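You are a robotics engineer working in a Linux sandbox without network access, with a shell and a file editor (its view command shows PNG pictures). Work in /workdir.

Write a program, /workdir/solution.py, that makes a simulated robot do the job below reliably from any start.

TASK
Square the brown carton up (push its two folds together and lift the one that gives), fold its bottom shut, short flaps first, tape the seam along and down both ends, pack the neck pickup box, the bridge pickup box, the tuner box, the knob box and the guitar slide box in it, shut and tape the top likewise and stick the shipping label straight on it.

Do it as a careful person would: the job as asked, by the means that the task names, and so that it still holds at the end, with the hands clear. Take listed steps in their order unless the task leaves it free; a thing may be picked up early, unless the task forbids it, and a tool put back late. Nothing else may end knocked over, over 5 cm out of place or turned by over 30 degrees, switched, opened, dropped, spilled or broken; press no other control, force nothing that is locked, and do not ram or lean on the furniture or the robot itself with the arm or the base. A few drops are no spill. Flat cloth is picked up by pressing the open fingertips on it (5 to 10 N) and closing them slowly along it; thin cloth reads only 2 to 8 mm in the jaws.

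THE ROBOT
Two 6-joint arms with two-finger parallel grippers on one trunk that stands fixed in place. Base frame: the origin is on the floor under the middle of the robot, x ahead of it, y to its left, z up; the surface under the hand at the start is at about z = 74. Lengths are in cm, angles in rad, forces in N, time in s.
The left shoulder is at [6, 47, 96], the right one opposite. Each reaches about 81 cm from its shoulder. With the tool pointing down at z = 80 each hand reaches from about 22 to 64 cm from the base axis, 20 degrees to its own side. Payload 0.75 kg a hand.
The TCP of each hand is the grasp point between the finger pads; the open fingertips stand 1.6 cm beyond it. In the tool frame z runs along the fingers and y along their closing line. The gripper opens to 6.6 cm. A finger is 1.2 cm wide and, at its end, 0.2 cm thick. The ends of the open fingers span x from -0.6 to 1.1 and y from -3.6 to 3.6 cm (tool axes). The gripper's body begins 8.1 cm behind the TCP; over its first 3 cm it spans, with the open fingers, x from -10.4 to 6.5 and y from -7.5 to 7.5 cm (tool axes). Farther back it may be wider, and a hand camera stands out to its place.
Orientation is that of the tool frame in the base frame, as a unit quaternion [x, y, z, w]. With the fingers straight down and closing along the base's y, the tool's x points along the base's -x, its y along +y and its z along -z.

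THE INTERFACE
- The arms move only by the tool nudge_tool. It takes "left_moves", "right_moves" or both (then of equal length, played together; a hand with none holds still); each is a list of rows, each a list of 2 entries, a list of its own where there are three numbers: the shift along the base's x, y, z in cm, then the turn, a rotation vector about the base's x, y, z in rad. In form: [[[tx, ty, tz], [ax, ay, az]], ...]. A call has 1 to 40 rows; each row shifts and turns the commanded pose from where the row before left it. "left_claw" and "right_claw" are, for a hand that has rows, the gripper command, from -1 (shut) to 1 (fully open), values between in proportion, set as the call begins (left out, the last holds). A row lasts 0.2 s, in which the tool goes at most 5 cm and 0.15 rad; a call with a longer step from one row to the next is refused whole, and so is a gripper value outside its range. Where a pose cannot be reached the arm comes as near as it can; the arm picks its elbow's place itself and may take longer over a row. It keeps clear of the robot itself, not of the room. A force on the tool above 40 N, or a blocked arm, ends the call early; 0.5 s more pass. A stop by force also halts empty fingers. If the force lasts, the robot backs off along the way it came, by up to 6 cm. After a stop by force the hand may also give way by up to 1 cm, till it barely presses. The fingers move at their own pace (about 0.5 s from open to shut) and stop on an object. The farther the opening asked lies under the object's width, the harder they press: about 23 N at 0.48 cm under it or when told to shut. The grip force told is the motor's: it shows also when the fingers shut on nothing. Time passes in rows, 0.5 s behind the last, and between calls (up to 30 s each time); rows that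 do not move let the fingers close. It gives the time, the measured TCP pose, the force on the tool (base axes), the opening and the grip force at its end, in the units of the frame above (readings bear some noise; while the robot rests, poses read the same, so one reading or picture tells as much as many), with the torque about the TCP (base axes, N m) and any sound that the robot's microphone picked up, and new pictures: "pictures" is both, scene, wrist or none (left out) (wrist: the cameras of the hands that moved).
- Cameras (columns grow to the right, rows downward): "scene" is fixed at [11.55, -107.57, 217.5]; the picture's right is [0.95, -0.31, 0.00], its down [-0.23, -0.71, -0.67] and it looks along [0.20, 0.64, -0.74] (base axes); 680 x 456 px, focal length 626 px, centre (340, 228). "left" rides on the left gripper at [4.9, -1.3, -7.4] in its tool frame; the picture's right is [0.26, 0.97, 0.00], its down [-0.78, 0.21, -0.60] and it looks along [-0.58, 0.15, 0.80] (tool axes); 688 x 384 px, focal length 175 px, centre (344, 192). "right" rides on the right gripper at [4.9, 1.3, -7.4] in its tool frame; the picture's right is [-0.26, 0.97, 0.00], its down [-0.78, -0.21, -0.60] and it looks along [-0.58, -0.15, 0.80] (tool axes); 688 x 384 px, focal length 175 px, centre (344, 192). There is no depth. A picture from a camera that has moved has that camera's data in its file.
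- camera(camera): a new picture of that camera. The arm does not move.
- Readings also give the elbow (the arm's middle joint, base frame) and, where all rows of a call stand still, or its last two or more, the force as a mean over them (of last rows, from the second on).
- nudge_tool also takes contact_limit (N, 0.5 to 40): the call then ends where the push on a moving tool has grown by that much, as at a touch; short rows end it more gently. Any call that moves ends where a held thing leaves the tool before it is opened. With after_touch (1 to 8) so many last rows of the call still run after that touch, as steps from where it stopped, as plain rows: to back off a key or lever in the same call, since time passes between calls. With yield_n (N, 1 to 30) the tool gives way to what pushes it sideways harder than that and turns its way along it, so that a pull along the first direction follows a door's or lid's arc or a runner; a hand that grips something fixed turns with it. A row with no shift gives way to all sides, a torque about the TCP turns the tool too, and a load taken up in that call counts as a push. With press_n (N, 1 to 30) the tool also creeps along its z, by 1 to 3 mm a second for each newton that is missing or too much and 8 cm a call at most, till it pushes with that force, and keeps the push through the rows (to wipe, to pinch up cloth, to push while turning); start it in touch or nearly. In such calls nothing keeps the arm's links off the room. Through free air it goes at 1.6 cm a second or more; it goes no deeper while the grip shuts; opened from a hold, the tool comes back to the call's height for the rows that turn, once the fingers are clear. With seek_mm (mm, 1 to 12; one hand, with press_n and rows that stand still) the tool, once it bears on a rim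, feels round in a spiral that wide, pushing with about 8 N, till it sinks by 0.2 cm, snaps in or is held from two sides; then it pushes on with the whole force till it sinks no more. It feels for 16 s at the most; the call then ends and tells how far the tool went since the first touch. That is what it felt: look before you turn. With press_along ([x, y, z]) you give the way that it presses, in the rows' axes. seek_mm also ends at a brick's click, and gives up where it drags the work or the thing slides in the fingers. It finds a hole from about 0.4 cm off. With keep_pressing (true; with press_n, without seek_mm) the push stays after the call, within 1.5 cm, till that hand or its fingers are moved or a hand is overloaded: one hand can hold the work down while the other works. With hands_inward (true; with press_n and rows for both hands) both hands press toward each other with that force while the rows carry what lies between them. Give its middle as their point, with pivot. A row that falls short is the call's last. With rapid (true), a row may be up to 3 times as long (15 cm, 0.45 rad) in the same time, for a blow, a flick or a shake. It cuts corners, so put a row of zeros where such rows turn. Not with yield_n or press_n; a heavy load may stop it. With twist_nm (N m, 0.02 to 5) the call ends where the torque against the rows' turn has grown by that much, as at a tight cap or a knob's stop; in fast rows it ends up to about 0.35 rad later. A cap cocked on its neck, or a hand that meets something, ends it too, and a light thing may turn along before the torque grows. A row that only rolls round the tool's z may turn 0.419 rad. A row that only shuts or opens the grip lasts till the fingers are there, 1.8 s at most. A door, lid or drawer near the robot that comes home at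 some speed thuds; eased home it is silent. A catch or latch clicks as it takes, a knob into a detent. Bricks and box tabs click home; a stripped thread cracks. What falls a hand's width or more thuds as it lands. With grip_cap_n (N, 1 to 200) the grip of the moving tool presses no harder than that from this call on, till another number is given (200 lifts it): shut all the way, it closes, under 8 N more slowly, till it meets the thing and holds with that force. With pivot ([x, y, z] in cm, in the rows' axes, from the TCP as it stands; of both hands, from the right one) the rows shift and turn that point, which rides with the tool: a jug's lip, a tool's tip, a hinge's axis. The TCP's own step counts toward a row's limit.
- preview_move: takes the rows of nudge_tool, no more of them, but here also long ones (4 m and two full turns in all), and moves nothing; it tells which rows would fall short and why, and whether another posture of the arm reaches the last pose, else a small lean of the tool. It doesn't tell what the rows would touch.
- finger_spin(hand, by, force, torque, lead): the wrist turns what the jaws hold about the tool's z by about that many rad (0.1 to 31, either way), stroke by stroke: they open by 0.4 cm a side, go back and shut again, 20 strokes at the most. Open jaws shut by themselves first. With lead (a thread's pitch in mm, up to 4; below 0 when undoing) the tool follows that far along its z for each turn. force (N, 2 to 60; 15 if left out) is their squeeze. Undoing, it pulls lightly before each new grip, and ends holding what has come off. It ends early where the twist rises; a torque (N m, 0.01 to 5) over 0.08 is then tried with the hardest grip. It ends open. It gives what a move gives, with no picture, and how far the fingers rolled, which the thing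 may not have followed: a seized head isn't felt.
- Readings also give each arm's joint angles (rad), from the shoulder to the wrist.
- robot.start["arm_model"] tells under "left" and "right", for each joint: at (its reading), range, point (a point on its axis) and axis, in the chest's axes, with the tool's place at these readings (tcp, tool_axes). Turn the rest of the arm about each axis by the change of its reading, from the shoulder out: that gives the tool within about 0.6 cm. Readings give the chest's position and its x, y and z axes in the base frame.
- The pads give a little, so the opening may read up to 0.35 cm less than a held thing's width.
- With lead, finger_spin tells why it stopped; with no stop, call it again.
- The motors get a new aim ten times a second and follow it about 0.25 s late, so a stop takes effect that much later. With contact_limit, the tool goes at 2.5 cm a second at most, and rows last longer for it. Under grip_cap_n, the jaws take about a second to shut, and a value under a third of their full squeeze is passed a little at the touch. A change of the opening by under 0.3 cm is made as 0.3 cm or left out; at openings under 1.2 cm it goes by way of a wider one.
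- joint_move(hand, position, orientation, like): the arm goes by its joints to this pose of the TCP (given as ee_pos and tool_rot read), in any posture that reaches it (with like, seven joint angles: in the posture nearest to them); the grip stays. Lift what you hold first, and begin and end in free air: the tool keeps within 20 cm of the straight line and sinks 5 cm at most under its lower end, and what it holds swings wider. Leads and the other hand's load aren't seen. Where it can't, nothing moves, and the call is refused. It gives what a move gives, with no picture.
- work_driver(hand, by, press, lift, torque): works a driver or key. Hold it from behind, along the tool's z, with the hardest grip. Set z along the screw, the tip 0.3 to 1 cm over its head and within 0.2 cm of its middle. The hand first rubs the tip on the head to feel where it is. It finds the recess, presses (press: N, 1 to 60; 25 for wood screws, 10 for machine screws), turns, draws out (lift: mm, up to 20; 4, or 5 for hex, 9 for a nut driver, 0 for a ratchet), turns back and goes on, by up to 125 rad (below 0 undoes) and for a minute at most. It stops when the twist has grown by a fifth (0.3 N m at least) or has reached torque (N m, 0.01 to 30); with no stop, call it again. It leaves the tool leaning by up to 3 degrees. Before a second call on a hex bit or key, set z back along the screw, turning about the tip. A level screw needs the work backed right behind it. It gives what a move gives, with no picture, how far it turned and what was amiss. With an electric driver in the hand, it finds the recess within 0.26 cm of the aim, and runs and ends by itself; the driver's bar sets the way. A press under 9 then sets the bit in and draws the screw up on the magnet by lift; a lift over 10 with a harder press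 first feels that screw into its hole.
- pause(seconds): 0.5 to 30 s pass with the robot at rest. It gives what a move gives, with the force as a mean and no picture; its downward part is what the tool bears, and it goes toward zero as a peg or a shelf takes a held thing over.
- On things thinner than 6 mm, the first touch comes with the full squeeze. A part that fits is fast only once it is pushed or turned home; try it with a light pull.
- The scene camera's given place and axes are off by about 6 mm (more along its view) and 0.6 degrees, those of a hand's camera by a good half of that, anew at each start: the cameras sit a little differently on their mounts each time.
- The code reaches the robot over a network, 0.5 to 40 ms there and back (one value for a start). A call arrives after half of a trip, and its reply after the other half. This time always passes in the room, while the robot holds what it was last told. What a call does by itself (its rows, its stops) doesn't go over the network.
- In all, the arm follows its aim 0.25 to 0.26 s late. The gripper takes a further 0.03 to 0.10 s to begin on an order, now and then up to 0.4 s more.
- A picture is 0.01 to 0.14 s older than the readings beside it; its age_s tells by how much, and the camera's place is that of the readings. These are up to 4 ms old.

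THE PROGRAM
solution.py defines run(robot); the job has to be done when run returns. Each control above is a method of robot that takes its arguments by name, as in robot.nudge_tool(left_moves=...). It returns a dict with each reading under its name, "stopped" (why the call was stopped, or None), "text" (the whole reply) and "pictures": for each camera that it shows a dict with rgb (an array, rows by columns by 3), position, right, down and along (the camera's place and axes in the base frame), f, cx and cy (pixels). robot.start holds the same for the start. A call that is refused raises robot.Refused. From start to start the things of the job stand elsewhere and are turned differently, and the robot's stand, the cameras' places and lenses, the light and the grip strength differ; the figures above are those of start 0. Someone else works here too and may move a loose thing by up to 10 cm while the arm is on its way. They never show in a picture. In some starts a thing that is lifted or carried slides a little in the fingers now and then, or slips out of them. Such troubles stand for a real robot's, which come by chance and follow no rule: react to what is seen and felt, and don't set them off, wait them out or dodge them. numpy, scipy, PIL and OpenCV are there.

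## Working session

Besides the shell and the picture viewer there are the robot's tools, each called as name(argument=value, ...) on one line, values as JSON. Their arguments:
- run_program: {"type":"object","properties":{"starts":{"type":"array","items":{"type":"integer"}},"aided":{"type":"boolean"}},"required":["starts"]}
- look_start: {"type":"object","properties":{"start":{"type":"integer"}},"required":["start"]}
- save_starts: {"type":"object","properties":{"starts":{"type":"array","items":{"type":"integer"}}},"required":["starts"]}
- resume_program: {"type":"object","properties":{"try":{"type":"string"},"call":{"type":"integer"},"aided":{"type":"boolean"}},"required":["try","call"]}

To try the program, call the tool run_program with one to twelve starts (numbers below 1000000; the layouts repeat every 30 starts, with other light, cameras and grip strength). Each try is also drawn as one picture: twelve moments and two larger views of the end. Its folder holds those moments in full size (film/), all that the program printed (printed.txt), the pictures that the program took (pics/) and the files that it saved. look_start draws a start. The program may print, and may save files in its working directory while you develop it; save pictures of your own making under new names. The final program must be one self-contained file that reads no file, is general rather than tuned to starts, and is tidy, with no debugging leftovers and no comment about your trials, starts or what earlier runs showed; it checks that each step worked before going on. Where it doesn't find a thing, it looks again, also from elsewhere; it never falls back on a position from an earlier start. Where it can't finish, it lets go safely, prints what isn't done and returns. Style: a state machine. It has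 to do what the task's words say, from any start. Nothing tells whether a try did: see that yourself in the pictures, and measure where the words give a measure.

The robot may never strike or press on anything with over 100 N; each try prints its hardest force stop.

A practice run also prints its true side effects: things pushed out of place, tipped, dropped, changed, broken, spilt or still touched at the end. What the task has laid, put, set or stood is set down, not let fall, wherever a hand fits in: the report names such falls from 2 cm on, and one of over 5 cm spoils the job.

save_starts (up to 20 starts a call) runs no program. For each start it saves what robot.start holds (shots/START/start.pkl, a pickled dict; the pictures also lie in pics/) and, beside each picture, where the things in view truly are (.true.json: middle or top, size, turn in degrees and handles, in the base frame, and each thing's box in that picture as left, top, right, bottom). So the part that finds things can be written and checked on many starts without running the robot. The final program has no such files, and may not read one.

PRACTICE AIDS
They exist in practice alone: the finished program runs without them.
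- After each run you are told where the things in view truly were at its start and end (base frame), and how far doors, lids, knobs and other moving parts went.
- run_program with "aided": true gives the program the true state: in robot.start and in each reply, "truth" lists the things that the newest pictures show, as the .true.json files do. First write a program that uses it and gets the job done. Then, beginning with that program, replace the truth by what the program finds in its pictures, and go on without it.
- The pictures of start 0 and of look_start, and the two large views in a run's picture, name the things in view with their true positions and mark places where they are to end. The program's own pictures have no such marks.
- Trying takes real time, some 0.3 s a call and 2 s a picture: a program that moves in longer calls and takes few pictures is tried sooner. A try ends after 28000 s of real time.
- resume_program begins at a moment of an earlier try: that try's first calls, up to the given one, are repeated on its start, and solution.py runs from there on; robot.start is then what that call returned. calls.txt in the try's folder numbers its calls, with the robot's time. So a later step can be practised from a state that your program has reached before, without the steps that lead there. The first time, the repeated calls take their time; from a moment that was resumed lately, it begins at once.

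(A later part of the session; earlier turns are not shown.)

```bash
cd /workdir; ls; ls src; wc -l src/*.py; cat src/core.py
```

```text
__pycache__
c.py
cat2.py
geo.py
kin.py
last.sh
log.txt
mk.sh
mock.py
mont.py
pics
q.py
runs
shots
solution.py
src
start0
tab.py
top.py
util.py
core.py
dev.py
e1.py
e10.py
e11.py
e12.py
e13.py
e14.py
e15.py
e16.py
e2.py
e3.py
e4.py
e5.py
e6.py
e7.py
e8.py
e9.py
gunx.py
r1.py
r2.py
r3.py
r4.py
roll.py
roll_old.py
roll_station.py
shut.py
shut_mirror.py
shut_old.py
square.py
t1.py
t2.py
t3.py
tape.py
truth.py
tx.py
xbase.py
xkin.py
  318 src/core.py
   45 src/dev.py
   26 src/e1.py
   23 src/e10.py
   10 src/e11.py
   36 src/e12.py
   32 src/e13.py
   36 src/e14.py
   21 src/e15.py
   19 src/e16.py
   22 src/e2.py
   19 src/e3.py
   14 src/e4.py
   21 src/e5.py
   15 src/e6.py
   24 src/e7.py
   12 src/e8.py
   10 src/e9.py
    6 src/gunx.py
    7 src/r1.py
    6 src/r2.py
    9 src/r3.py
    9 src/r4.py
   42 src/roll.py
   55 src/roll_old.py
   55 src/roll_station.py
   79 src/shut.py
   51 src/shut_mirror.py
   43 src/shut_old.py
   76 src/square.py
   12 src/t1.py
   24 src/t2.py
   12 src/t3.py
   58 src/tape.py
   48 src/truth.py
   15 src/tx.py
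  100 src/xbase.py
   35 src/xkin.py
 1445 total
import re

import numpy as np
import cv2
from scipy.optimize import least_squares
from scipy.spatial.transform import Rotation

HANDS = ('left', 'right')
UP = np.array([0., 0., 1.])
TABLE = 74.0


# ---------------------------------------------------------------- geometry

def rot(v):
    return Rotation.from_rotvec(v).as_matrix()


def rotvec(R):
    return Rotation.from_matrix(R).as_rotvec()


def Rx(deg):
    return rot([np.radians(deg), 0, 0])


def Ry(deg):
    return rot([0, np.radians(deg), 0])


def Rz(deg):
    return rot([0, 0, np.radians(deg)])


def vec(*a):
    return np.array(a, float)


def unit(v):
    return np.asarray(v, float) / np.linalg.norm(v)


def heading(v):
    return np.degrees(np.arctan2(v[1], v[0]))


def wrap(deg, period=360):
    return (deg + period / 2) % period - period / 2


class Pose:
    """A rigid frame: a point p and the axes R."""

    def __init__(self, p=(0, 0, 0), R=np.eye(3)):
        self.p, self.R = np.array(p, float), np.array(R, float)

    def __matmul__(self, other):
        return Pose(self.p + self.R @ other.p, self.R @ other.R)

    def __call__(self, *x):
        return np.asarray(x[0] if len(x) == 1 else x, float) @ self.R.T + self.p

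    def __add__(self, shift):
        return Pose(self.p + shift, self.R)

    def __sub__(self, shift):
        return Pose(self.p - shift, self.R)

    def inv(self):
        return Pose(-self.R.T @ self.p, self.R.T)

    def local(self, x):
        return (np.asarray(x, float) - self.p) @ self.R

    def toward(self, other, t):
        return Pose(self.p + t * (other.p - self.p), rot(t * rotvec(other.R @ self.R.T)) @ self.R)

    def gap(self, other):
        """Distance in cm and angle in rad to another pose."""
        return np.linalg.norm(other.p - self.p), np.linalg.norm(rotvec(other.R @ self.R.T))

    @property
    def yaw(self):
        return heading(self.R[:, 0])


def tool(azimuth, tilt, roll=0):
    """Tool axes: fingers `tilt` degrees off straight down, towards `azimuth`."""
    return Rz(azimuth) @ Ry(-tilt) @ np.diag([-1., 1., -1.]) @ Rz(roll)


TIP = vec(0.25, 0, 1.6)


def place(point, R, part=TIP):
    """The tool pose that brings `part` (tool frame) to `point`."""
    return Pose(np.asarray(point, float) - R @ np.asarray(part, float), R)


# ---------------------------------------------------------------- the arms

class Arm:
    """Kinematics of one arm, and the play that friction leaves in its joints."""
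    UPPER, FORE, HAND, BEND = 30.59, 30.0, 19.98, 0.1965
    LOW = vec(-3.054, -1.815, 0.035, -3.054, -1.83, -3.054)
    HIGH = vec(3.054, 1.2217, 3.106, 3.054, 2.199, 3.054)

    def __init__(self, name):
        self.name = name
        self.shoulder = vec(6, 47 if name == 'left' else -47, 96)
        self.signs = vec(-1, 1, 1, -1, 1, -1) if name == 'left' else np.ones(6)
        self.q = self.sent = self.pose = self.goal = None

    def read(self, reply):
        self.pose = Pose(reply[self.name + '_ee_pos'],
                         Rotation.from_quat(reply[self.name + '_tool_rot']).as_matrix())
        told = np.delete(reply[self.name + '_joint angles'], 2) * self.signs
        q = self.joints(self.pose, told)
        self.q = told if q is None else q
        self.width = reply[self.name + '_grip_width']
        self.force = np.array(reply[self.name + '_wrist_force'])

    def forward(self, q):
        a, b, base = q[1] + self.BEND, q[1] + q[2], rot([0, 0, q[0]])
        wrist = self.shoulder + base @ (self.UPPER * vec(np.sin(a), 0, np.cos(a))
                                        + self.FORE * vec(np.sin(b), 0, np.cos(b)))
        R = base @ rot([0, b, 0]) @ rot([0, 0, q[3]]) @ rot([0, q[4], 0]) @ rot([0, 0, q[5]])
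        return Pose(wrist + self.HAND * R[:, 2], R)

    def joints(self, pose, near=None):
        """Joint angles for a pose (the wrist posture closest to `near`), or None."""
        w = pose.p - self.HAND * pose.R[:, 2] - self.shoulder
        c = (w @ w - self.UPPER ** 2 - self.FORE ** 2) / (2 * self.UPPER * self.FORE)
        if abs(c) > 1:
            return None
        yaw, e = np.arctan2(w[1], w[0]), np.arccos(c)
        a = np.arctan2(np.hypot(w[0], w[1]), w[2]) - np.arctan2(self.FORE * np.sin(e), self.UPPER + self.FORE * c)
        M = (rot([0, 0, yaw]) @ rot([0, a + e, 0])).T @ pose.R
        q = vec(yaw, a - self.BEND, e + self.BEND, np.arctan2(M[1, 2], M[0, 2]),
                np.arccos(np.clip(M[2, 2], -1, 1)), np.arctan2(M[2, 1], -M[2, 0]))
        if near is None:
            return q
        flipped = q * [1, 1, 1, 1, -1, 1] + [0, 0, 0, np.pi, 0, np.pi]
        both = [near + wrap(x - near, 2 * np.pi) for x in (q, flipped)]
        return min(both, key=lambda x: np.abs(x - near).sum())

    def margin(self, pose):
        """How far (rad) the nearest joint is from its limit; negative out of reach."""
        q = self.joints(pose)
        if q is None:
            return -1.
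        return min((q - self.LOW).min(), (self.HIGH - q).min(), q[2] - self.BEND - 0.25)

    def play(self, q):
        """Per joint: the sag under gravity and half the width of the friction band."""
        a = np.sin(q[1] + self.BEND)
        return vec(0, 22 * a - 6, 4, 0, 2, 0) * 1e-3, vec(3, 7 + 9.5 * abs(a), 7, 3, 3, 3) * 1e-3

    def rows(self, poses):
        """Rows that lead the tool through `poses`, each joint led past its friction."""
        sag, band = self.play(self.q)
        q = anchor = self.joints(self.goal, self.q)
        side = np.clip((self.sent + sag - q) / band, -1, 1)
        last, rows = self.forward(self.sent), []
        for pose in poses:
            q = self.joints(pose, q)
            if q is None:
                raise Failed('the %s hand cannot reach %s' % (self.name, pose.p.round()))
            moved = np.abs(q - anchor) > 0.002
            side = np.where(moved, np.sign(q - anchor), side)
            anchor = np.where(moved, q, anchor)
            sag, band = self.play(q)
            self.sent = q - sag + side * band
            aim = self.forward(self.sent)
            rows.append([(aim.p - last.p).tolist(), rotvec(aim.R @ last.R.T).tolist()])
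            last = aim
        self.goal, self.side = poses[-1], side
        return rows

    def relearn(self, before):
        """After a free move: explain the pose reached by the friction band alone."""
        sag, band = self.play(self.q)
        slid = (self.q - before) * self.side > 0.004
        inside = np.clip((self.sent + sag - self.q) / band, -0.8, 0.8)
        self.sent = self.q - sag + band * np.where(slid, self.side, inside)
        self.goal = self.pose

    def bear(self, along, force):
        """After a press: the command lies beyond the friction band, in the pressing direction."""
        sag, band = self.play(self.q)
        J = np.array([self.forward(self.q + 1e-3 * e).p - self.forward(self.q).p for e in np.eye(6)]) * 10
        torque = J @ unit(along) * force
        self.side = np.clip(torque / 0.5, -1, 1)
        self.sent, self.goal = self.q - sag + band * self.side, self.pose

    def reset(self):
        self.sent, self.goal, self.side = self.q.copy(), self.pose, np.zeros(6)


class Failed(Exception):
    """A step did not work."""


class Body:
    """Both arms, moved by target poses."""
    STILL = [[0, 0, 0], [0, 0, 0]]

    def __init__(self, robot):
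        self.robot = robot
        self.arm = {h: Arm(h) for h in HANDS}
        self.left, self.right = self.arm['left'], self.arm['right']
        self.take(robot.start)
        for arm in self.arm.values():
            arm.reset()

    def take(self, reply):
        self.reply = reply
        for arm in self.arm.values():
            arm.read(reply)
        return reply

    def nudge(self, **args):
        return self.take(self.robot.nudge_tool(**args))

    def move(self, left=None, right=None, step=2.5, turn=0.11, free=True, wait=0, holding=False, **args):
        """Goes through a pose or a list of poses per hand.

        With `free` false the hand may bear on something, and what it falls short is kept as a push.
        """
        paths = {h: p if isinstance(p, list) else [p] for h, p in zip(HANDS, (left, right)) if p is not None}
        legs = max(map(len, paths.values()))
        paths = {h: [self.arm[h].goal] + p + p[-1:] * (legs - len(p)) for h, p in paths.items()}
        dense = {h: [] for h in paths}
        for i in range(legs):
            gaps = [p[i].gap(p[i + 1]) for p in paths.values()]
            n = int(np.ceil(max(max(d / step, a / turn, 1e-6) for d, a in gaps)))
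            for h, p in paths.items():
                dense[h] += [p[i].toward(p[i + 1], (k + 1) / n) for k in range(n)]
        for h in dense:
            dense[h] += dense[h][-1:] * wait
        done = 0
        while done < len(dense[h]):
            before = {h: self.arm[h].q for h in dense}
            self.nudge(**{h + '_moves': self.arm[h].rows(p[done:done + 40]) for h, p in dense.items()}, **args)
            why = self.reply['stopped'] or 'out of reach' in self.reply['text'] and 'a pose is out of reach'
            if not why:
                done += 40
                continue
            for h in dense:
                self.arm[h].reset()
            if holding or 'left the tool' not in why:
                raise Failed(why)
            done += int(re.search(r'row (\d+)', why).group(1))
        if free:
            for h in dense:
                self.arm[h].relearn(before[h])

    def reach(self, left=None, right=None, tolerance=0.2, tries=3, **args):
        """A free move, corrected until the hands are within `tolerance` of their last poses."""
        self.move(left, right, **args)
        ends = {h: p[-1] if isinstance(p, list) else p for h, p in zip(HANDS, (left, right)) if p is not None}
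        for _ in range(tries):
            off = {h: p for h, p in ends.items() if np.any(np.array(self.arm[h].pose.gap(p)) > [tolerance, 0.025])}
            if not off:
                break
            self.move(**off)

    def travel(self, height, left=None, right=None, **args):
        """Up to `height` (of the fingertips), across by the joints, and down to the poses."""
        paths = {}
        for h, end in zip(HANDS, (left, right)):
            if end is None:
                continue
            arm = self.arm[h]
            a, b = (p + UP * max(0, height - p(TIP)[2]) for p in (arm.goal, end))
            qa, qb = arm.joints(a, arm.q), arm.joints(b)
            if qa is None or qb is None:
                raise Failed('the %s hand cannot reach %s' % (h, end.p.round()))
            across = [arm.forward(qa + (qb - qa) * t) for t in np.linspace(0, 1, 7)]
            paths[h] = [p + UP * max(0, height - p(TIP)[2]) for p in across] + [end]
        self.move(step=4, turn=0.13, **paths, **args)

    def swing(self, hand, pose, bend, **args):
        """Goes by the joints to a pose, with the wrist bent down (1) or up (-1)."""
        arm = self.arm[hand]
        start, end = arm.joints(arm.goal, arm.q), arm.joints(pose, vec(0, 0, 0, 0, bend, 0))
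        if end is None:
            raise Failed('the %s hand cannot reach %s' % (hand, pose.p.round()))
        stations = [start, end]
        if start[4] * end[4] < 0:
            stations[1:1] = [np.r_[(start + t * (end - start))[:3], 0, side * .5, end[3] + end[5]] for t, side in ((.4, -bend), (.6, bend))]
        self.move(**{hand: [arm.forward(a + (b - a) * t) for a, b in zip(stations, stations[1:])
                            for t in np.linspace(0, 1, 2 + int(np.abs(b - a).max() / .35))[1:]]}, step=4, turn=.13, **args)

    def grip(self, wait=4, **claws):
        """Sets the openings (cm; 0 shuts) of the named hands, which stay where they are."""
        args = {k: claws.pop(k) for k in list(claws) if k not in HANDS}
        for h, width in claws.items():
            args[h + '_claw'] = claw(width)
            args[h + '_moves'] = [self.STILL] * wait
        self.nudge(**args)

    def press(self, hand, force, along=-UP, rows=12, keep=False):
        """Creeps along a direction until the hand pushes with `force`, then runs the rows (or so many still ones)."""
        extra = {'keep_pressing': True} if keep else {}
        rows = [self.STILL] * rows if isinstance(rows, int) else rows
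        self.nudge(**{hand + '_moves': rows}, press_n=force, press_along=list(map(float, along)), **extra)
        self.arm[hand].bear(along, force)

    def rub(self, hand, poses, force, along=-UP, keep=False, **args):
        """Goes through poses while pushing with `force` along a direction."""
        extra = {'keep_pressing': True} if keep else {}
        self.move(**{hand: poses}, free=False, press_n=force, press_along=list(map(float, along)), **extra, **args)
        self.arm[hand].bear(along, force)


def claw(width):
    return float(np.clip(width / 3.3 - 1, -1, 1))
```

```bash
cd /workdir; cat src/square.py src/roll.py src/shut.py
```

```text
# ---------------------------------------------------------------- the job

LONG, WIDE, DEEP, FLAP = 22.6, 16.6, 10.1, 8.0
LOWER = vec(0.25, -3.3, 1.6)
REST = {'left': place((36, 36, 102), tool(-25, 10, 0)), 'right': place((36, -32, 102), tool(25, 10, 0))}
GRIP = place((-4.6, -1.76, -.9), tool(0, 35, 0), (0, 0, 0))
PARK = Pose((52, -64, 76.9), Rz(-50))
BENCH = Pose((50.5, 2, TABLE), Rz(-90))


class Squaring:
    def floor(self, hand, part=TIP):
        """Touches what lies under a fingertip; gives the height at which it is felt."""
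        self.press(hand, 5)
        return self.arm[hand].pose(part)[2] - TABLE

    def take_gun(self):
        hold = self.see_gun() @ GRIP
        self.travel(90, right=hold + UP * 5, right_claw=claw(5.4))
        self.reach(right=hold, step=1)
        self.grip(right=0, wait=6); sh(self,'right','gun')
        self.move(right=hold + UP * 10)

    def lay_gun(self, spot):
        hold = spot @ GRIP
        self.travel(84, right=hold + UP * 1.5)
        self.press('right', 5); sh(self,'right','lay')
        self.grip(right=5.4)
        self.move(right=hold + UP * 10)

    def carry_flat(self):
        middle = Pose((8, 0, 0))
        now, want = self.see_flat() @ middle, BENCH @ middle
        left = lambda u, w: place((u, 0, w), tool(25, 8, 0))
        right = lambda u, w: place((u, 0, w), tool(155, 18, 100))
        self.travel(86, left=now @ left(-20.6, 1.5), right=now @ right(21, 1.5), left_claw=-1, right_claw=-1)
        wl, wr = self.floor('left') + .1, self.floor('right') + .3; print('floors', wl, wr)
        self.move(left=now @ left(-20.6, wl), right=now @ right(21, wr))
        left, right = left(-18.3, wl), right(17.6, wr)
        self.move(left=now @ left, right=now @ right, step=.6, free=False); sh(self,'left',F=now); sh(self,'right',F=now)
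        half = Pose((now.p[0], (now.p[1] + want.p[1]) / 2, TABLE), now.R)
        path = [half] + [half.toward(want, t) for t in (.25, .5, .75, 1)]
        self.move(left=[p @ left for p in path], right=[p @ right for p in path], step=.9, free=False); sh(self,'left',F=want); sh(self,'right',F=want)
        self.move(left=want @ (left + (-2.5, 0, 1)), right=want @ (right + (3, 0, 1)))
        P = self.see_flat(); print('carry', want.p - now.p, now.yaw, 'left over', P(middle.p) - want.p, P.yaw)

    def open_tube(self):
        P = self.see_flat()
        U, V, Y = P.R[:, 0], P.R[:, 1], P.yaw + 90
        lift = tool(Y + 70, 20, 105)
        pin = lambda v, w: place(P(2.3, v, w), tool(Y, 54, 90))
        self.travel(84, left=pin(-9, 2.8), right=place(P(28.5, -3, 1.5), lift, LOWER), left_claw=-1, right_claw=1)
        low, floor = self.floor('left') - 1.15, self.floor('right', LOWER); print('floors', low, floor)
        self.move(left=[pin(-9, low + 3), pin(-14.2, low + 3)], right=place(P(28.5, -3, floor + .3), lift, LOWER))
        self.reach(left=pin(-14.2, low + .5), tolerance=.15)
        self.move(left=pin(-12.3, low + .45), step=.5)
        self.move(left=[pin(-11.7, low + .15), pin(-11.2, low - .2)], step=.2, free=False)
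        self.press('left', 12, keep=True, rows=8); sh(self,'left','pin',F=P)
        P = self.see_flat()

        def arc(a):
            t = min(1, a / 45)
            R = tool(Y + 70, np.interp(a, (0, 30, 90, 150), (20, 50, 50, 32)), 105)
            return place(P(vec(11, -3, floor) + Ry(-a) @ vec(15.5 - 2 * t, 0, -.15 * t)), R, LOWER)
        self.move(right=arc(0) + UP * .2 - U * .3, step=.5, free=False)
        self.move(right=[arc(a) for a in (5, 10, 15, 20, 30, 45)], step=.7, free=False); ang(self,'45'); assert self.see_tube()[1]>25
        angle = 45
        for _ in range(5):
            self.move(right=[arc(a) for a in np.linspace(angle, 136, 8)], step=1.3, free=False, wait=15); ang(self,'top')
            self.move(right=[arc(a) for a in np.linspace(136, 68, 8)], step=.9, free=False); ang(self,'rest')
            if self.see_tube()[1] > 88:
                break
            angle = 68
        self.move(right=self.right.goal + U * 4, left=[self.left.goal + UP, self.left.goal + UP * 6 - V * 3]); ang(self,'free')


SIDE = {'left': 1, 'right': -1}
STATION = Pose((45, -13, TABLE), Rz(40))
ON_SKIRT, ON_BOTTOM = DEEP / 2 + FLAP + .05, DEEP / 2 + .2


def level(K):
    """The level frame at the carton's middle whose y runs along its length, to the left."""
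    u = K.R[:, 0]
    return Pose(K.p, Rz(wrap(heading(u) + 90, 180)))


def clasp(hand, out=0., z=2.):
    """The pose of a hand whose fingertips bear on an end wall, in the level frame."""
    s = SIDE[hand]
    return place((0, s * (LONG / 2 + out), z), Ry(15 * s - 15) @ tool(-90 * s, 47 - 3 * s), (-.6, 0, 1.6))


def pinch(hand, bend=0., back=0., tilt=-14, x=2.5):
    """The pose of a hand on a short flap of the upright carton, bent inward by `bend` degrees."""
    s = SIDE[hand]
    return Pose((x, s * 11.15, 4.7), Rx(s * bend)) @ Pose((0, 0, 5.6 + back), tool(0, tilt))


class Turning:
    def stand_up(self, end, bend):
        F = level(self.see_box()) @ Pose(R=Ry(-90))
        both = lambda *frames, **how: {h: [f @ pinch(h, **how) for f in frames] for h in HANDS}
        self.travel(92, **{h: p[0] for h, p in both(F, back=6.5).items()}, left_claw=claw(5), right_claw=claw(5))
        self.reach(**both(F), step=1.2)
        self.grip(left=0, right=0, wait=6); sh(self,'left',F=F); sh(self,'right',F=F); self.see_box()
        high = TABLE + 17
        a, b = F + UP * (high - F.p[2]), end + UP * (high - end.p[2])
        self.move(**both(a), step=1.2); self.K = a @ Pose(R=Rz(-90)); assert self.see_box().p[2] > high - 3
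        self.move(**{h: [(a.toward(b, t) - UP * 2 * t ** 3) @ pinch(h, -25 * t ** 3) for t in np.linspace(0, 1, 10)[1:]] for h in HANDS}, step=1.5, turn=.08); self.see_box()
        self.move(**both(end, bend=-25), step=.6, free=False); self.K = end @ Pose(R=Rz(-90)); self.see_box()

    def let_go(self, F):
        loose = {h: F @ Pose(pinch(h, -3).p, pinch(h, -25).R) for h in HANDS}
        self.move(**loose, step=.8, left_claw=1, right_claw=1); self.see_box()
        self.move(**{h: p + UP * 5.5 for h, p in loose.items()}, step=1.2); self.see_box()


def prod(hand, y, z):
    """A hand with its shut fingertips over the middle of a short flap."""
    s = SIDE[hand]
    return place((0, s * y, z), tool(-90 * s, 42))


def fork(y, z, lean=0., gap=4., x=-6.1):
    """The left hand astride the near long flap, its inner fingertip at (x, y, z) over the short flap."""
    return place((x, y, z), Ry(lean) @ tool(-90, 42), (.25, gap / 2, 1.6))


def on_long(side, angle, y, r=6., off=.5):
    """A point just outside the near (-1) or far (1) long flap when it is folded by `angle`."""
    return vec(side * 8.15, y, 5.05) + Ry(-side * angle) @ vec(side * off, 0, r)


def span(z):
    """The left hand with its open fingertips on either side of the seam."""
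    return place((0, 5, z), tool(-90, 35))


class Shutting:
    def st(b, tag, F):
        print(tag, *['%s %s %s %.0f w%.1f' % (h[0], F.local(b.arm[h].pose(TIP)), b.arm[h].force.round(), np.degrees(b.arm[h].pose.gap(b.arm[h].goal)[1]), b.arm[h].width) for h in HANDS]); b.see_box()

    def tuck(self):
        F = level(self.see_box())
        both = lambda *steps: {h: [F @ prod(h, *a) for a in steps] for h in HANDS}
        forks = lambda *steps: [F @ fork(*a) for a in steps]
        self.move(**{h: [self.arm[h].goal + vec(0, SIDE[h] * 4, 0), F @ prod(h, 17, 14), F @ prod(h, 14.5, 10)] for h in HANDS}, left_claw=-1, right_claw=-1)
        self.move(**both((13.5, 10), (7.5, 9.5), (6.3, 7), (6.8, 3.2)), step=.9, free=False); self.st('down', F)
        self.move(left=[F @ prod('left', 7.5, 9), F @ prod('left', 14, 9.5)], step=1.5); self.st('up', F)
        self.reach(left=forks((14, 9)), left_claw=claw(4))
        self.move(left=forks((7.3, 8.5), (7.3, 3.6)), step=.9, free=False); self.st('fork', F)
        self.move(left=forks((7.3, 3.6, 15, 3), (7.3, 3.6, 28, 3)), turn=.06, free=False, left_claw=claw(3)); self.st(30, F)
        self.move(left=forks((7.3, 3.9, 40, 1.4, -6.3), (7.3, 4.4, 54, 1.4, -6.3)), turn=.05, free=False, left_claw=claw(1.4)); self.st(47, F)
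        self.press('left', 12, keep=True, rows=5); self.st('anchor', F)
        self.move(right=[F @ prod('right', 7, 8), F @ prod('right', 12, 16)], step=1.5); self.st('out', F)
        F = level(self.see_box())
        far = lambda a, off=.5, r=7.: F @ place(on_long(1, a, -max(0, a - 45) / 40, r, off), tool(75, 46))
        self.move(right=[far(0, 3) + vec(-2, -9, 5), far(0, 3) + vec(0, -3, 4), far(0, 3)]); self.st('far', F)
        self.move(right=[far(a) for a in (0, 15, 30)], step=.6, free=False); self.st(30, F)
        self.move(right=[far(a) for a in (45, 60, 75, 92)], step=.6, free=False); self.st(90, F)
        self.move(right=[far(60), far(35, 1)], step=1.2); self.st('off', F)
        F = level(self.see_box())
        self.move(right=[far(a, r=6.3) for a in (45, 60, 75, 92)], step=.8, free=False); self.st(90, F)
        self.press('right', 14, keep=True, rows=6); self.st('pressed', F)
        out = self.left.pose + self.left.pose.R @ vec(0, 0, -.6) + UP * .4
        self.move(left=[out, out + F.R[:, 1] * 8], step=.8, left_claw=claw(3)); self.st('left out', F)
        F = level(self.see_box())
        near = lambda a, off=.5, r=6.8: F @ place(on_long(-1, a, 5.5, r, off), tool(-90, 44))
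        self.move(left=[near(0, 2) + vec(0, 11, 0), near(0, 2)], left_claw=-1); self.st('near', F)
        self.move(left=[near(a) for a in (10, 25, 45)], step=.6, free=False); self.st(45, F)
        self.move(left=[near(a, r=6.5) for a in (60, 78, 96)], step=.6, free=False); self.st(88, F)
        self.press('left', 14, rows=6); self.st('held', F)
        self.move(left=[near(70), near(40), near(40) + vec(0, 10, 3)], right=[far(70), far(40), far(40) + vec(0, -14, 3)]); self.st('free', F)

    def hold_shut(self):
        F = level(self.see_box())
        self.move(left=[F @ (span(13) + (0, 10, 0)), F @ span(11.5)], left_claw=1)
        self.reach(left=F @ span(11))
        self.move(left=F @ span(5.3), step=.7, free=False); self.st('span', F)
        self.press('left', 16, keep=True, rows=6); self.st('held', F)


class Carrying:
    def shift(self, to):
        F = level(self.see_box())
        end = to + UP * (F.p[2] - TABLE)
        both = lambda *frames, out=-1.7: {h: [f @ clasp(h, out) for f in frames] for h in HANDS}
        self.move(**both(F + UP * 7, F, out=4), left_claw=1, right_claw=1)
        self.reach(**both(F, out=1.2))
        self.move(**both(F), step=.6, free=False); self.st('clasp', F)
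        self.move(**both(*[F.toward(end, t) + UP * 1.8 for t in np.linspace(0, 1, 6)]), step=1, turn=.06, free=False); self.K = end @ Pose(R=Rz(-90)); self.st('over', end)
        self.move(**both(end), step=.5, free=False); self.st('down', end)
        self.move(**both(end, out=3), step=.8); self.st('loose', end)
        self.move(**both(end + UP * 9, out=4))
```

```bash
cd /workdir; cat src/tape.py src/truth.py src/r4.py src/t1.py src/r1.py src/dev.py mk.sh last.sh
```

```text
ROLLER = vec(14.1, -5, 0)
WIELD = place((-4.6, -1.76, -.9), tool(0, 38, 180), (0, 0, 0))


def gun_at(roller, lean):
    """The upright gun with its roller at a point, its handle leaning `lean` degrees towards +y."""
    return place(roller, Rx(-lean) @ np.array([[0, 0, -1], [0, -1, 0], [-1, 0, 0.]]), ROLLER)


class Taping:
    def heard(b): return ' '.join(l for l in b.reply['text'].split('\n') if l.startswith('heard'))

    def roller_off(b, tag, F, *cams):
        G = b.right.pose @ WIELD.inv(); x = F.R.T @ G.R[:, 0]; read = F.local(G(ROLLER))
        g = things(b, *(cams or ('scene',))).get('red tape gun'); s = ''; true = None
        if g and not MOCK:
            c, h = F.local(g['centre']), F.local(g['handles'][0]); d = h - c; L = np.degrees(np.arctan2(d[1], d[2])) - 10.6; a = np.radians(L)
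            true = c + vec(-d[0] * 1.5, 5 * np.cos(a) - 14.1 * np.sin(a), -14.1 * np.cos(a) - 5 * np.sin(a)); s = 'true %s L=%.0f' % (true, L)
        print(tag, 't', b.reply['time_s'], 'roller', read, 'L=%.0f' % np.degrees(np.arctan2(-x[1], -x[2])), 'F', b.right.force.round(), 'w', b.right.width, s)
        if true is not None: b.off = true - read - (.2, 0, 0)

    def wield(self):
        hold = self.see_gun() @ WIELD
        self.travel(92, right=hold + UP * 5, right_claw=claw(5.4))
        self.reach(right=hold, step=1)
        self.grip(right=0, wait=6); sh(self,'right','gun')
        self.move(right=hold + UP * 22)

    def tape(self):
        F = level(self.see_box()); self.off = vec(0, 0, 0); Y = F.R[:, 1]
        at = lambda y, z, lean: F @ gun_at(vec(0, y, z) - self.off, lean) @ WIELD
        cal = lambda tag, *c: (self.roller_off(tag, F, *c), self.see_box())
        self.swing('right', at(-19, 10, -45), 1); cal('up')
        self.reach(right=at(-15.5, .3, -52)); cal('before', 'left', 'scene')
        self.reach(right=at(-13.6, .3, -52)); cal('close')
        self.press('right', 6, Y); cal('wall', 'scene')
        self.rub('right', at(-12.6, 4, -52), 5, Y, step=.3); cal('up the wall')
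        self.move(right=[at(-13, 6.8, -48), at(-11.8, 7.6, -35), at(-9.5, 7.4, -15)], step=.5, turn=.05); cal('over', 'left', 'scene')
        self.move(right=at(-9.3, 7, -15), step=.5)
        self.press('right', 5, rows=8); cal('top')
        self.rub('right', at(-2.5, 6.4, -15), 5, step=.3); cal('along', 'left', 'scene')
        L = self.left.goal
        hold = F @ place((6.3, 6, 5.3), tool(-140, 60, -45))
        self.move(left=[L + UP * 2, L + F.R @ vec(5, 4, 4), hold + F.R @ vec(2, 2, 3), hold + UP * 1.5], left_claw=-1); self.see_box()
        self.press('left', 16, keep=True); self.see_box(); sh(self,'left',F=F)
        self.rub('right', at(3, 6.4, -12), 5, step=.3); cal('along')
        self.rub('right', at(8, 6.4, -5), 5, step=.3); cal('along', 'left', 'scene')
        self.move(right=[at(9.5, 7.3, 10), at(12, 7.8, 35)], step=.5, turn=.05); cal('edge')
        self.move(right=[at(14.4, 6.5, 56), at(14.2, 3.5, 56)], step=.5, turn=.05); cal('round', 'left', 'scene')
        self.move(right=at(13.4, 3.5, 56), step=.4)
        self.press('right', 5, -Y); cal('wall')
        self.rub('right', at(12.6, -1.5, 56), 5, -Y, step=.3); cal('down', 'left', 'scene')
        for lean in (50, 44, 38, 32, 26):
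            self.move(right=at(13.2 + (56 - lean) * .04, -1.7, lean), step=.4, turn=.04); h = self.heard(); cal('tip %d' % lean)
            if 'snap' in h: break
        self.move(right=[at(17, -1, 40), at(17, 10, 35), at(5, 11, 0), at(-19, 10, -45)]); cal('away', 'left', 'scene')
def things(b,*cams):
    T={}
    for c in cams or ('scene',):
        T.update({t['name']:t for t in look(b,c)['truth']})
    return T
def wall(b):
    """true frame of the front wall: u, v (toward the top), w (into the carton)"""
    for cam in ('scene','left','right'):
        T=things(b,cam)
        g=lambda n:T.get('brown carton '+n)
        if 'brown carton' in T and T['brown carton']['tilt']<5:
            c=T['brown carton']; return Pose(vec(c['centre'][0],c['centre'][1],74),Rz(c['yaw'])),T
        if g('inside'):
            i=g('inside'); R=Rz(i['yaw'])
            return Pose(vec(i['top'][0],i['top'][1],74)+R@vec(0,4.5,0),R),T
PARTS={'front bottom flap':((0,-5.05,-8.15),(-1,0,0)),'front top flap':((0,5.05,-8.15),(1,0,0)),'back bottom flap':((0,-5.05,8.15),(1,0,0)),'back top flap':((0,5.05,8.15),(-1,0,0)),
 'right bottom flap':((11.15,-4.7,0),(0,0,-1)),'right top flap':((11.15,4.7,0),(0,0,1)),'left bottom flap':((-11.15,-4.7,0),(0,0,1)),'left top flap':((-11.15,4.7,0),(0,0,-1)),
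 'right wall':((11.15,0,0),(0,-1,0)),'left wall':((-11.15,0,0),(0,-1,0)),'back wall':((0,0,8.15),(0,-1,0))}
def boxpose(T):
    A=[];B=[];a=[];bb=[]
    for n,(p,ax) in PARTS.items():
        t=T.get('brown carton '+n)
        if t: A.append(p);B.append(t['centre' if 'wall' in n else 'pivot']);a.append(ax);bb.append(t['axis'])
    A,B,a,bb=(np.array(x,float) for x in (A,B,a,bb))
    R=Rotation.align_vectors(np.vstack([B-B.mean(0),bb*8]),np.vstack([A-A.mean(0),a*8]))[0].as_matrix()
    return Pose(B.mean(0)-R@A.mean(0),R)
class Truth:
    def see_flat(b): return wall(b)[0]
    def see_tube(b):
        P,T=wall(b)
        for n in ('right wall','left wall'):
            if 'brown carton '+n in T: return P,T['brown carton '+n]['now']
        return P,180-T['brown carton back wall']['now']
    def see_gun(b):
        for cam in ('scene','right','left'):
            t=things(b,cam).get('red tape gun')
            if t: return Pose(t['centre'],Rz(t['yaw']))
        return b.peek_gun()
    def peek_gun(b):
        b.travel(95,right=place((42,-30,95),tool(0,25,0)))
        t=things(b,'right','scene')['red tape gun']; return Pose(t['centre'],Rz(t['yaw']))
    def see_box(b):
        if MOCK: return b.K
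        T=things(b,'scene'); 
        if sum('brown carton '+n in T for n in PARTS)<3: T.update(things(b,'left','right'))
        K=boxpose(T)
        print('BOX t',b.reply['time_s'],K.p,'u',K.R[:,0],'v',K.R[:,1],' '.join(''.join(w[0] for w in n.split()[2:])+'=%.0f'%t['now'] for n,t in sorted(T.items()) if 'now' in t and abs(t['now'])>1.5))
        return K
class Job(Truth,Squaring,Turning,Shutting,Carrying,Taping,Body): pass
def run(robot):
    b=Job(robot); b.K=Pose((53,3,82.3),Rz(-90)); b.see_gun=lambda:PARK
    try:
        T=Pose((42,0,TABLE+ON_SKIRT))
        b.K=T@Pose(R=Rz(-90)); b.tuck(); b.shift(STATION); b.hold_shut(); b.wield(); b.tape()
        b.move(left=[b.left.goal+UP*4,b.left.goal+vec(-4,14,6)]); F=level(b.see_box())
        b.move(left=F@aim('left',vec(0,11.3,3),17,tool(-100,25,0),px=(344,100))); look(b,'left','scene')
    except (Failed,AssertionError) as e: print('FAILED',repr(e)); b.see_box()
class Job(Truth,Squaring,Turning,Shutting,Carrying,Taping,Body): pass
def run(robot):
    self=b=Job(robot); b.K=Pose((42,0,TABLE+ON_SKIRT),Rz(-90))
    F = level(self.see_box()); to=STATION
    end = to + UP * (F.p[2] - TABLE)
    both = lambda *frames, out=-1.7: {h: [f @ clasp(h, out) for f in frames] for h in HANDS}
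    self.move(**both(F + UP * 7, F, out=4), left_claw=1, right_claw=1)
    self.reach(**both(F, out=1.2))
    self.move(**both(F), step=.6, free=False); self.st('clasp', F)
    for t in np.linspace(0,1,6):
        G=F.toward(end, t) + UP * 1.8
        self.move(**both(G), step=1, turn=.06, free=False); self.st('t', G); print(G.p,G.yaw)
class Job(Truth,Squaring,Body): pass
def run(robot):
    b=Job(robot)
    try:
        b.take_gun(); b.lay_gun(PARK)
        b.carry_flat(); b.open_tube(); b.see_box()
    except (Failed,AssertionError) as e: print('FAILED',repr(e)); ang(b)

import builtins,pickle,json
MOCK=globals().get('MOCK',False)
np.set_printoptions(precision=2, suppress=True, linewidth=170, legacy='1.25')
_LOG=open('log.txt','w')
def print(*a): builtins.print(*a,file=_LOG); _LOG.flush()
_take=Body.take
TRUTH={}
def take(s,o):
    _take(s,o)
    for t in o.get('truth',[]) or []: TRUTH[t['name']]=t
    if o.get('stopped'): print('STOP',o['stopped'][:90])
    extra=[l for l in o.get('text','').split('\n') if l and not l.startswith(('left_','right_','time_s','chest','left joints','right joints','truth','stopped','picture','stops so'))]
    if extra and o is not s.robot.start: print('  TXT',str(extra)[:400])
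    return o
Body.take=take
def sh(b,h,tag='',part=TIP,F=None):
    a=b.arm[h]; p=a.pose(part)
    print(tag,h[0],'tip',(p if F is None else F.local(p)).round(2),'F',a.force.round(),'w',a.width)
def cart(b,tag=''):
    T={t['name']:t for t in b.reply['truth']}
    s=' '.join(''.join(w[0] for w in n.split()[2:])+'=%.0f'%t['now'] for n,t in sorted(T.items()) if 'now' in t)
    c=T.get('brown carton'); i=T.get('brown carton inside')
    print(tag,'t',b.reply['time_s'],s,(c['centre'],c['yaw'],c['tilt']) if c else '', (i['top'],i['yaw']) if i else '')
def look(b,*cams):
    for c in cams:
        o=b.robot.camera(camera=c)
        for t in o.get('truth',[]) or []: TRUTH[t['name']]=t
    return o
CAMS={'left':(vec(4.9,-1.3,-7.4),np.array([[.26,.97,0],[-.78,.21,-.6],[-.58,.15,.8]])),'right':(vec(4.9,1.3,-7.4),np.array([[-.26,.97,0],[-.78,-.21,-.6],[-.58,-.15,.8]]))}
def aim(h,tgt,dist,R,px=(344,120)):
    c,A=CAMS[h]; d=unit(A.T@vec((px[0]-344)/175,(px[1]-192)/175,1))
    return place(tgt,R,c+dist*d)
def where(b):
    """true frame of the front wall (lying carton)"""
    o=look(b,'scene'); T={t['name']:t for t in o['truth']}
    if 'brown carton' in T:
        c=T['brown carton']; return Pose(vec(c['centre'][0],c['centre'][1],74),Rz(c['yaw']))
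    i=T['brown carton inside']; R=Rz(i['yaw'])
    return Pose(vec(i['top'][0],i['top'][1],74)+R@vec(0,4.5,0),R)
def ang(b,tag=''):
    o=look(b,'scene'); T={t['name']:t for t in o['truth']}
    s=' '.join(''.join(w[0] for w in n.split()[2:])+'=%.0f'%t['now'] for n,t in sorted(T.items()) if 'now' in t and abs(t['now'])>1.5)
    c=T.get('brown carton')
    print(tag,'t',b.reply['time_s'],s,(c['centre'],c['yaw'],c['tilt']) if c else '')
#!/bin/bash
cd /workdir; cat src/core.py src/dev.py "$@" > solution.py; python3 -m py_compile solution.py
#!/bin/bash
# last.sh [cols] : logs of the newest run number
n=$(ls /workdir/runs | sort | tail -1 | cut -c1-3); date
for d in /workdir/runs/${n}_*; do echo $d; cut -c1-${1:-170} $(find $d -name log.txt) | grep -v "stops so far"; done
```

resume_program(try="081_start7", call=115, aided=true)

```text
start 7: the program ran to its end; ended at 187 s after 18 calls; force stops 0; side effects: ship carton right is still touched; ship carton left is still touched; picture: runs/082_start7/film.png
truly, at the start (base frame, cm): neck pickup box middle [34.3, 33.8, 75.8], turned -113.0 degrees; brown carton inside top [44.3, 14.0, 82.3], turned -90.0 degrees; bridge pickup box middle [49.5, 39.4, 75.8], turned 130.0 degrees; tuner box middle [37.9, 51.3, 75.7], turned 65.0 degrees; knob box middle [52.6, 52.6, 75.3], turned -135.0 degrees; guitar slide box middle [56.0, -43.1, 75.5], turned 74.0 degrees; shipping label middle [59.3, 38.0, 81.5], turned -90.0 degrees; brown carton back bottom flap middle [39.7, -2.0, 75.1], turned to 0.0 degrees (shut 90.0, open 0.0); brown carton right bottom flap middle [40.1, -5.0, 74.5], turned to -0.0 degrees (shut 90.0, open 0.0); brown carton front bottom flap middle [39.7, 14.0, 74.2], turned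 to 0.0 degrees (shut 90.0, open 0.0); brown carton left bottom flap middle [40.1, 17.0, 74.8], turned to 0.0 degrees (shut 90.0, open 0.0); brown carton back wall middle [48.8, -2.0, 75.1], turned to 178.0 degrees (shut 90.0, open 0.0); brown carton right wall middle [48.8, -5.0, 74.5], turned to 2.0 degrees (shut 90.0, open 0.0); brown carton left wall middle [48.8, 17.0, 74.8], turned to 2.0 degrees (shut 90.0, open 0.0); brown carton back top flap middle [57.9, -2.0, 75.1], turned to 0.0 degrees (shut 90.0, open 0.0); brown carton right top flap middle [57.5, -5.0, 74.5], turned to -0.0 degrees (shut 90.0, open 0.0)
truly, at the end (base frame, cm): brown carton middle [33.6, -23.7, 87.3], turned -50.0 degrees; neck pickup box middle [34.3, 33.8, 75.8], turned -113.0 degrees; brown carton inside top [39.9, -18.5, 91.7], turned -50.0 degrees; bridge pickup box middle [49.5, 39.4, 75.8], turned 130.0 degrees; tuner box middle [37.9, 51.3, 75.7], turned 65.0 degrees; knob box middle [52.6, 52.6, 75.3], turned -135.0 degrees; guitar slide box middle [56.0, -43.1, 75.5], turned 74.0 degrees; shipping label middle [59.3, 38.0, 81.5], turned -90.0 degrees; brown carton right wall middle [47.1, -27.0, 87.1], turned to 90.1 degrees (shut 90.0, open 0.0); brown carton left wall middle [32.7, -9.9, 87.4], turned to 90.1 degrees (shut 90.0, open 0.0); brown carton right bottom flap middle [44.5, -24.0, 92.1], turned to 87.1 degrees (shut 90.0, open 0.0); brown carton left bottom flap middle [35.3, -13.0, 92.2], turned to 87.3 degrees (shut 90.0, open 0.0); brown carton back wall middle [46.1, -13.2, 87.3], turned to 89.9 degrees (shut 90.0, open 0.0); brown carton back bottom flap middle [43.8, -15.3, 94.9], turned to 51.3 degrees (shut 90.0, open 0.0); brown carton left top flap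 middle [32.6, -9.8, 78.6], turned to 0.0 degrees (shut 90.0, open 0.0); brown carton right top flap middle [47.0, -26.9, 78.4], turned to -0.0 degrees (shut 90.0, open 0.0)
truly, parts that move: brown carton back bottom flap turns from 90 (shut) to 0 (open) degrees: 0 at the start, 0 to 90.3 on the way, 51.3 at the end; brown carton right bottom flap turns from 90 (shut) to 0 (open) degrees: -0 at the start, -8.5 to 120.1 on the way, 87.1 at the end; brown carton front bottom flap turns from 90 (shut) to 0 (open) degrees: 0 at the start, 0 to 90.3 on the way, 48.1 at the end; brown carton left bottom flap turns from 90 (shut) to 0 (open) degrees: 0 at the start, -8.5 to 116.8 on the way, 87.3 at the end; brown carton back wall turns from 90 (shut) to 0 (open) degrees: 178 at the start, 87.6 to 178 on the way, 89.9 at the end; brown carton right wall turns from 90 (shut) to 0 (open) degrees: 2 at the start, 2 to 92.4 on the way, 90.1 at the end; brown carton left wall turns from 90 (shut) to 0 (open) degrees: 2 at the start, 2 to 92.4 on the way, 90.1 at the end; brown carton back top flap turns from 90 (shut) to 0 (open) degrees: 0 at the start, 0 to 2.9 on the way, 1.1 at the end
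```

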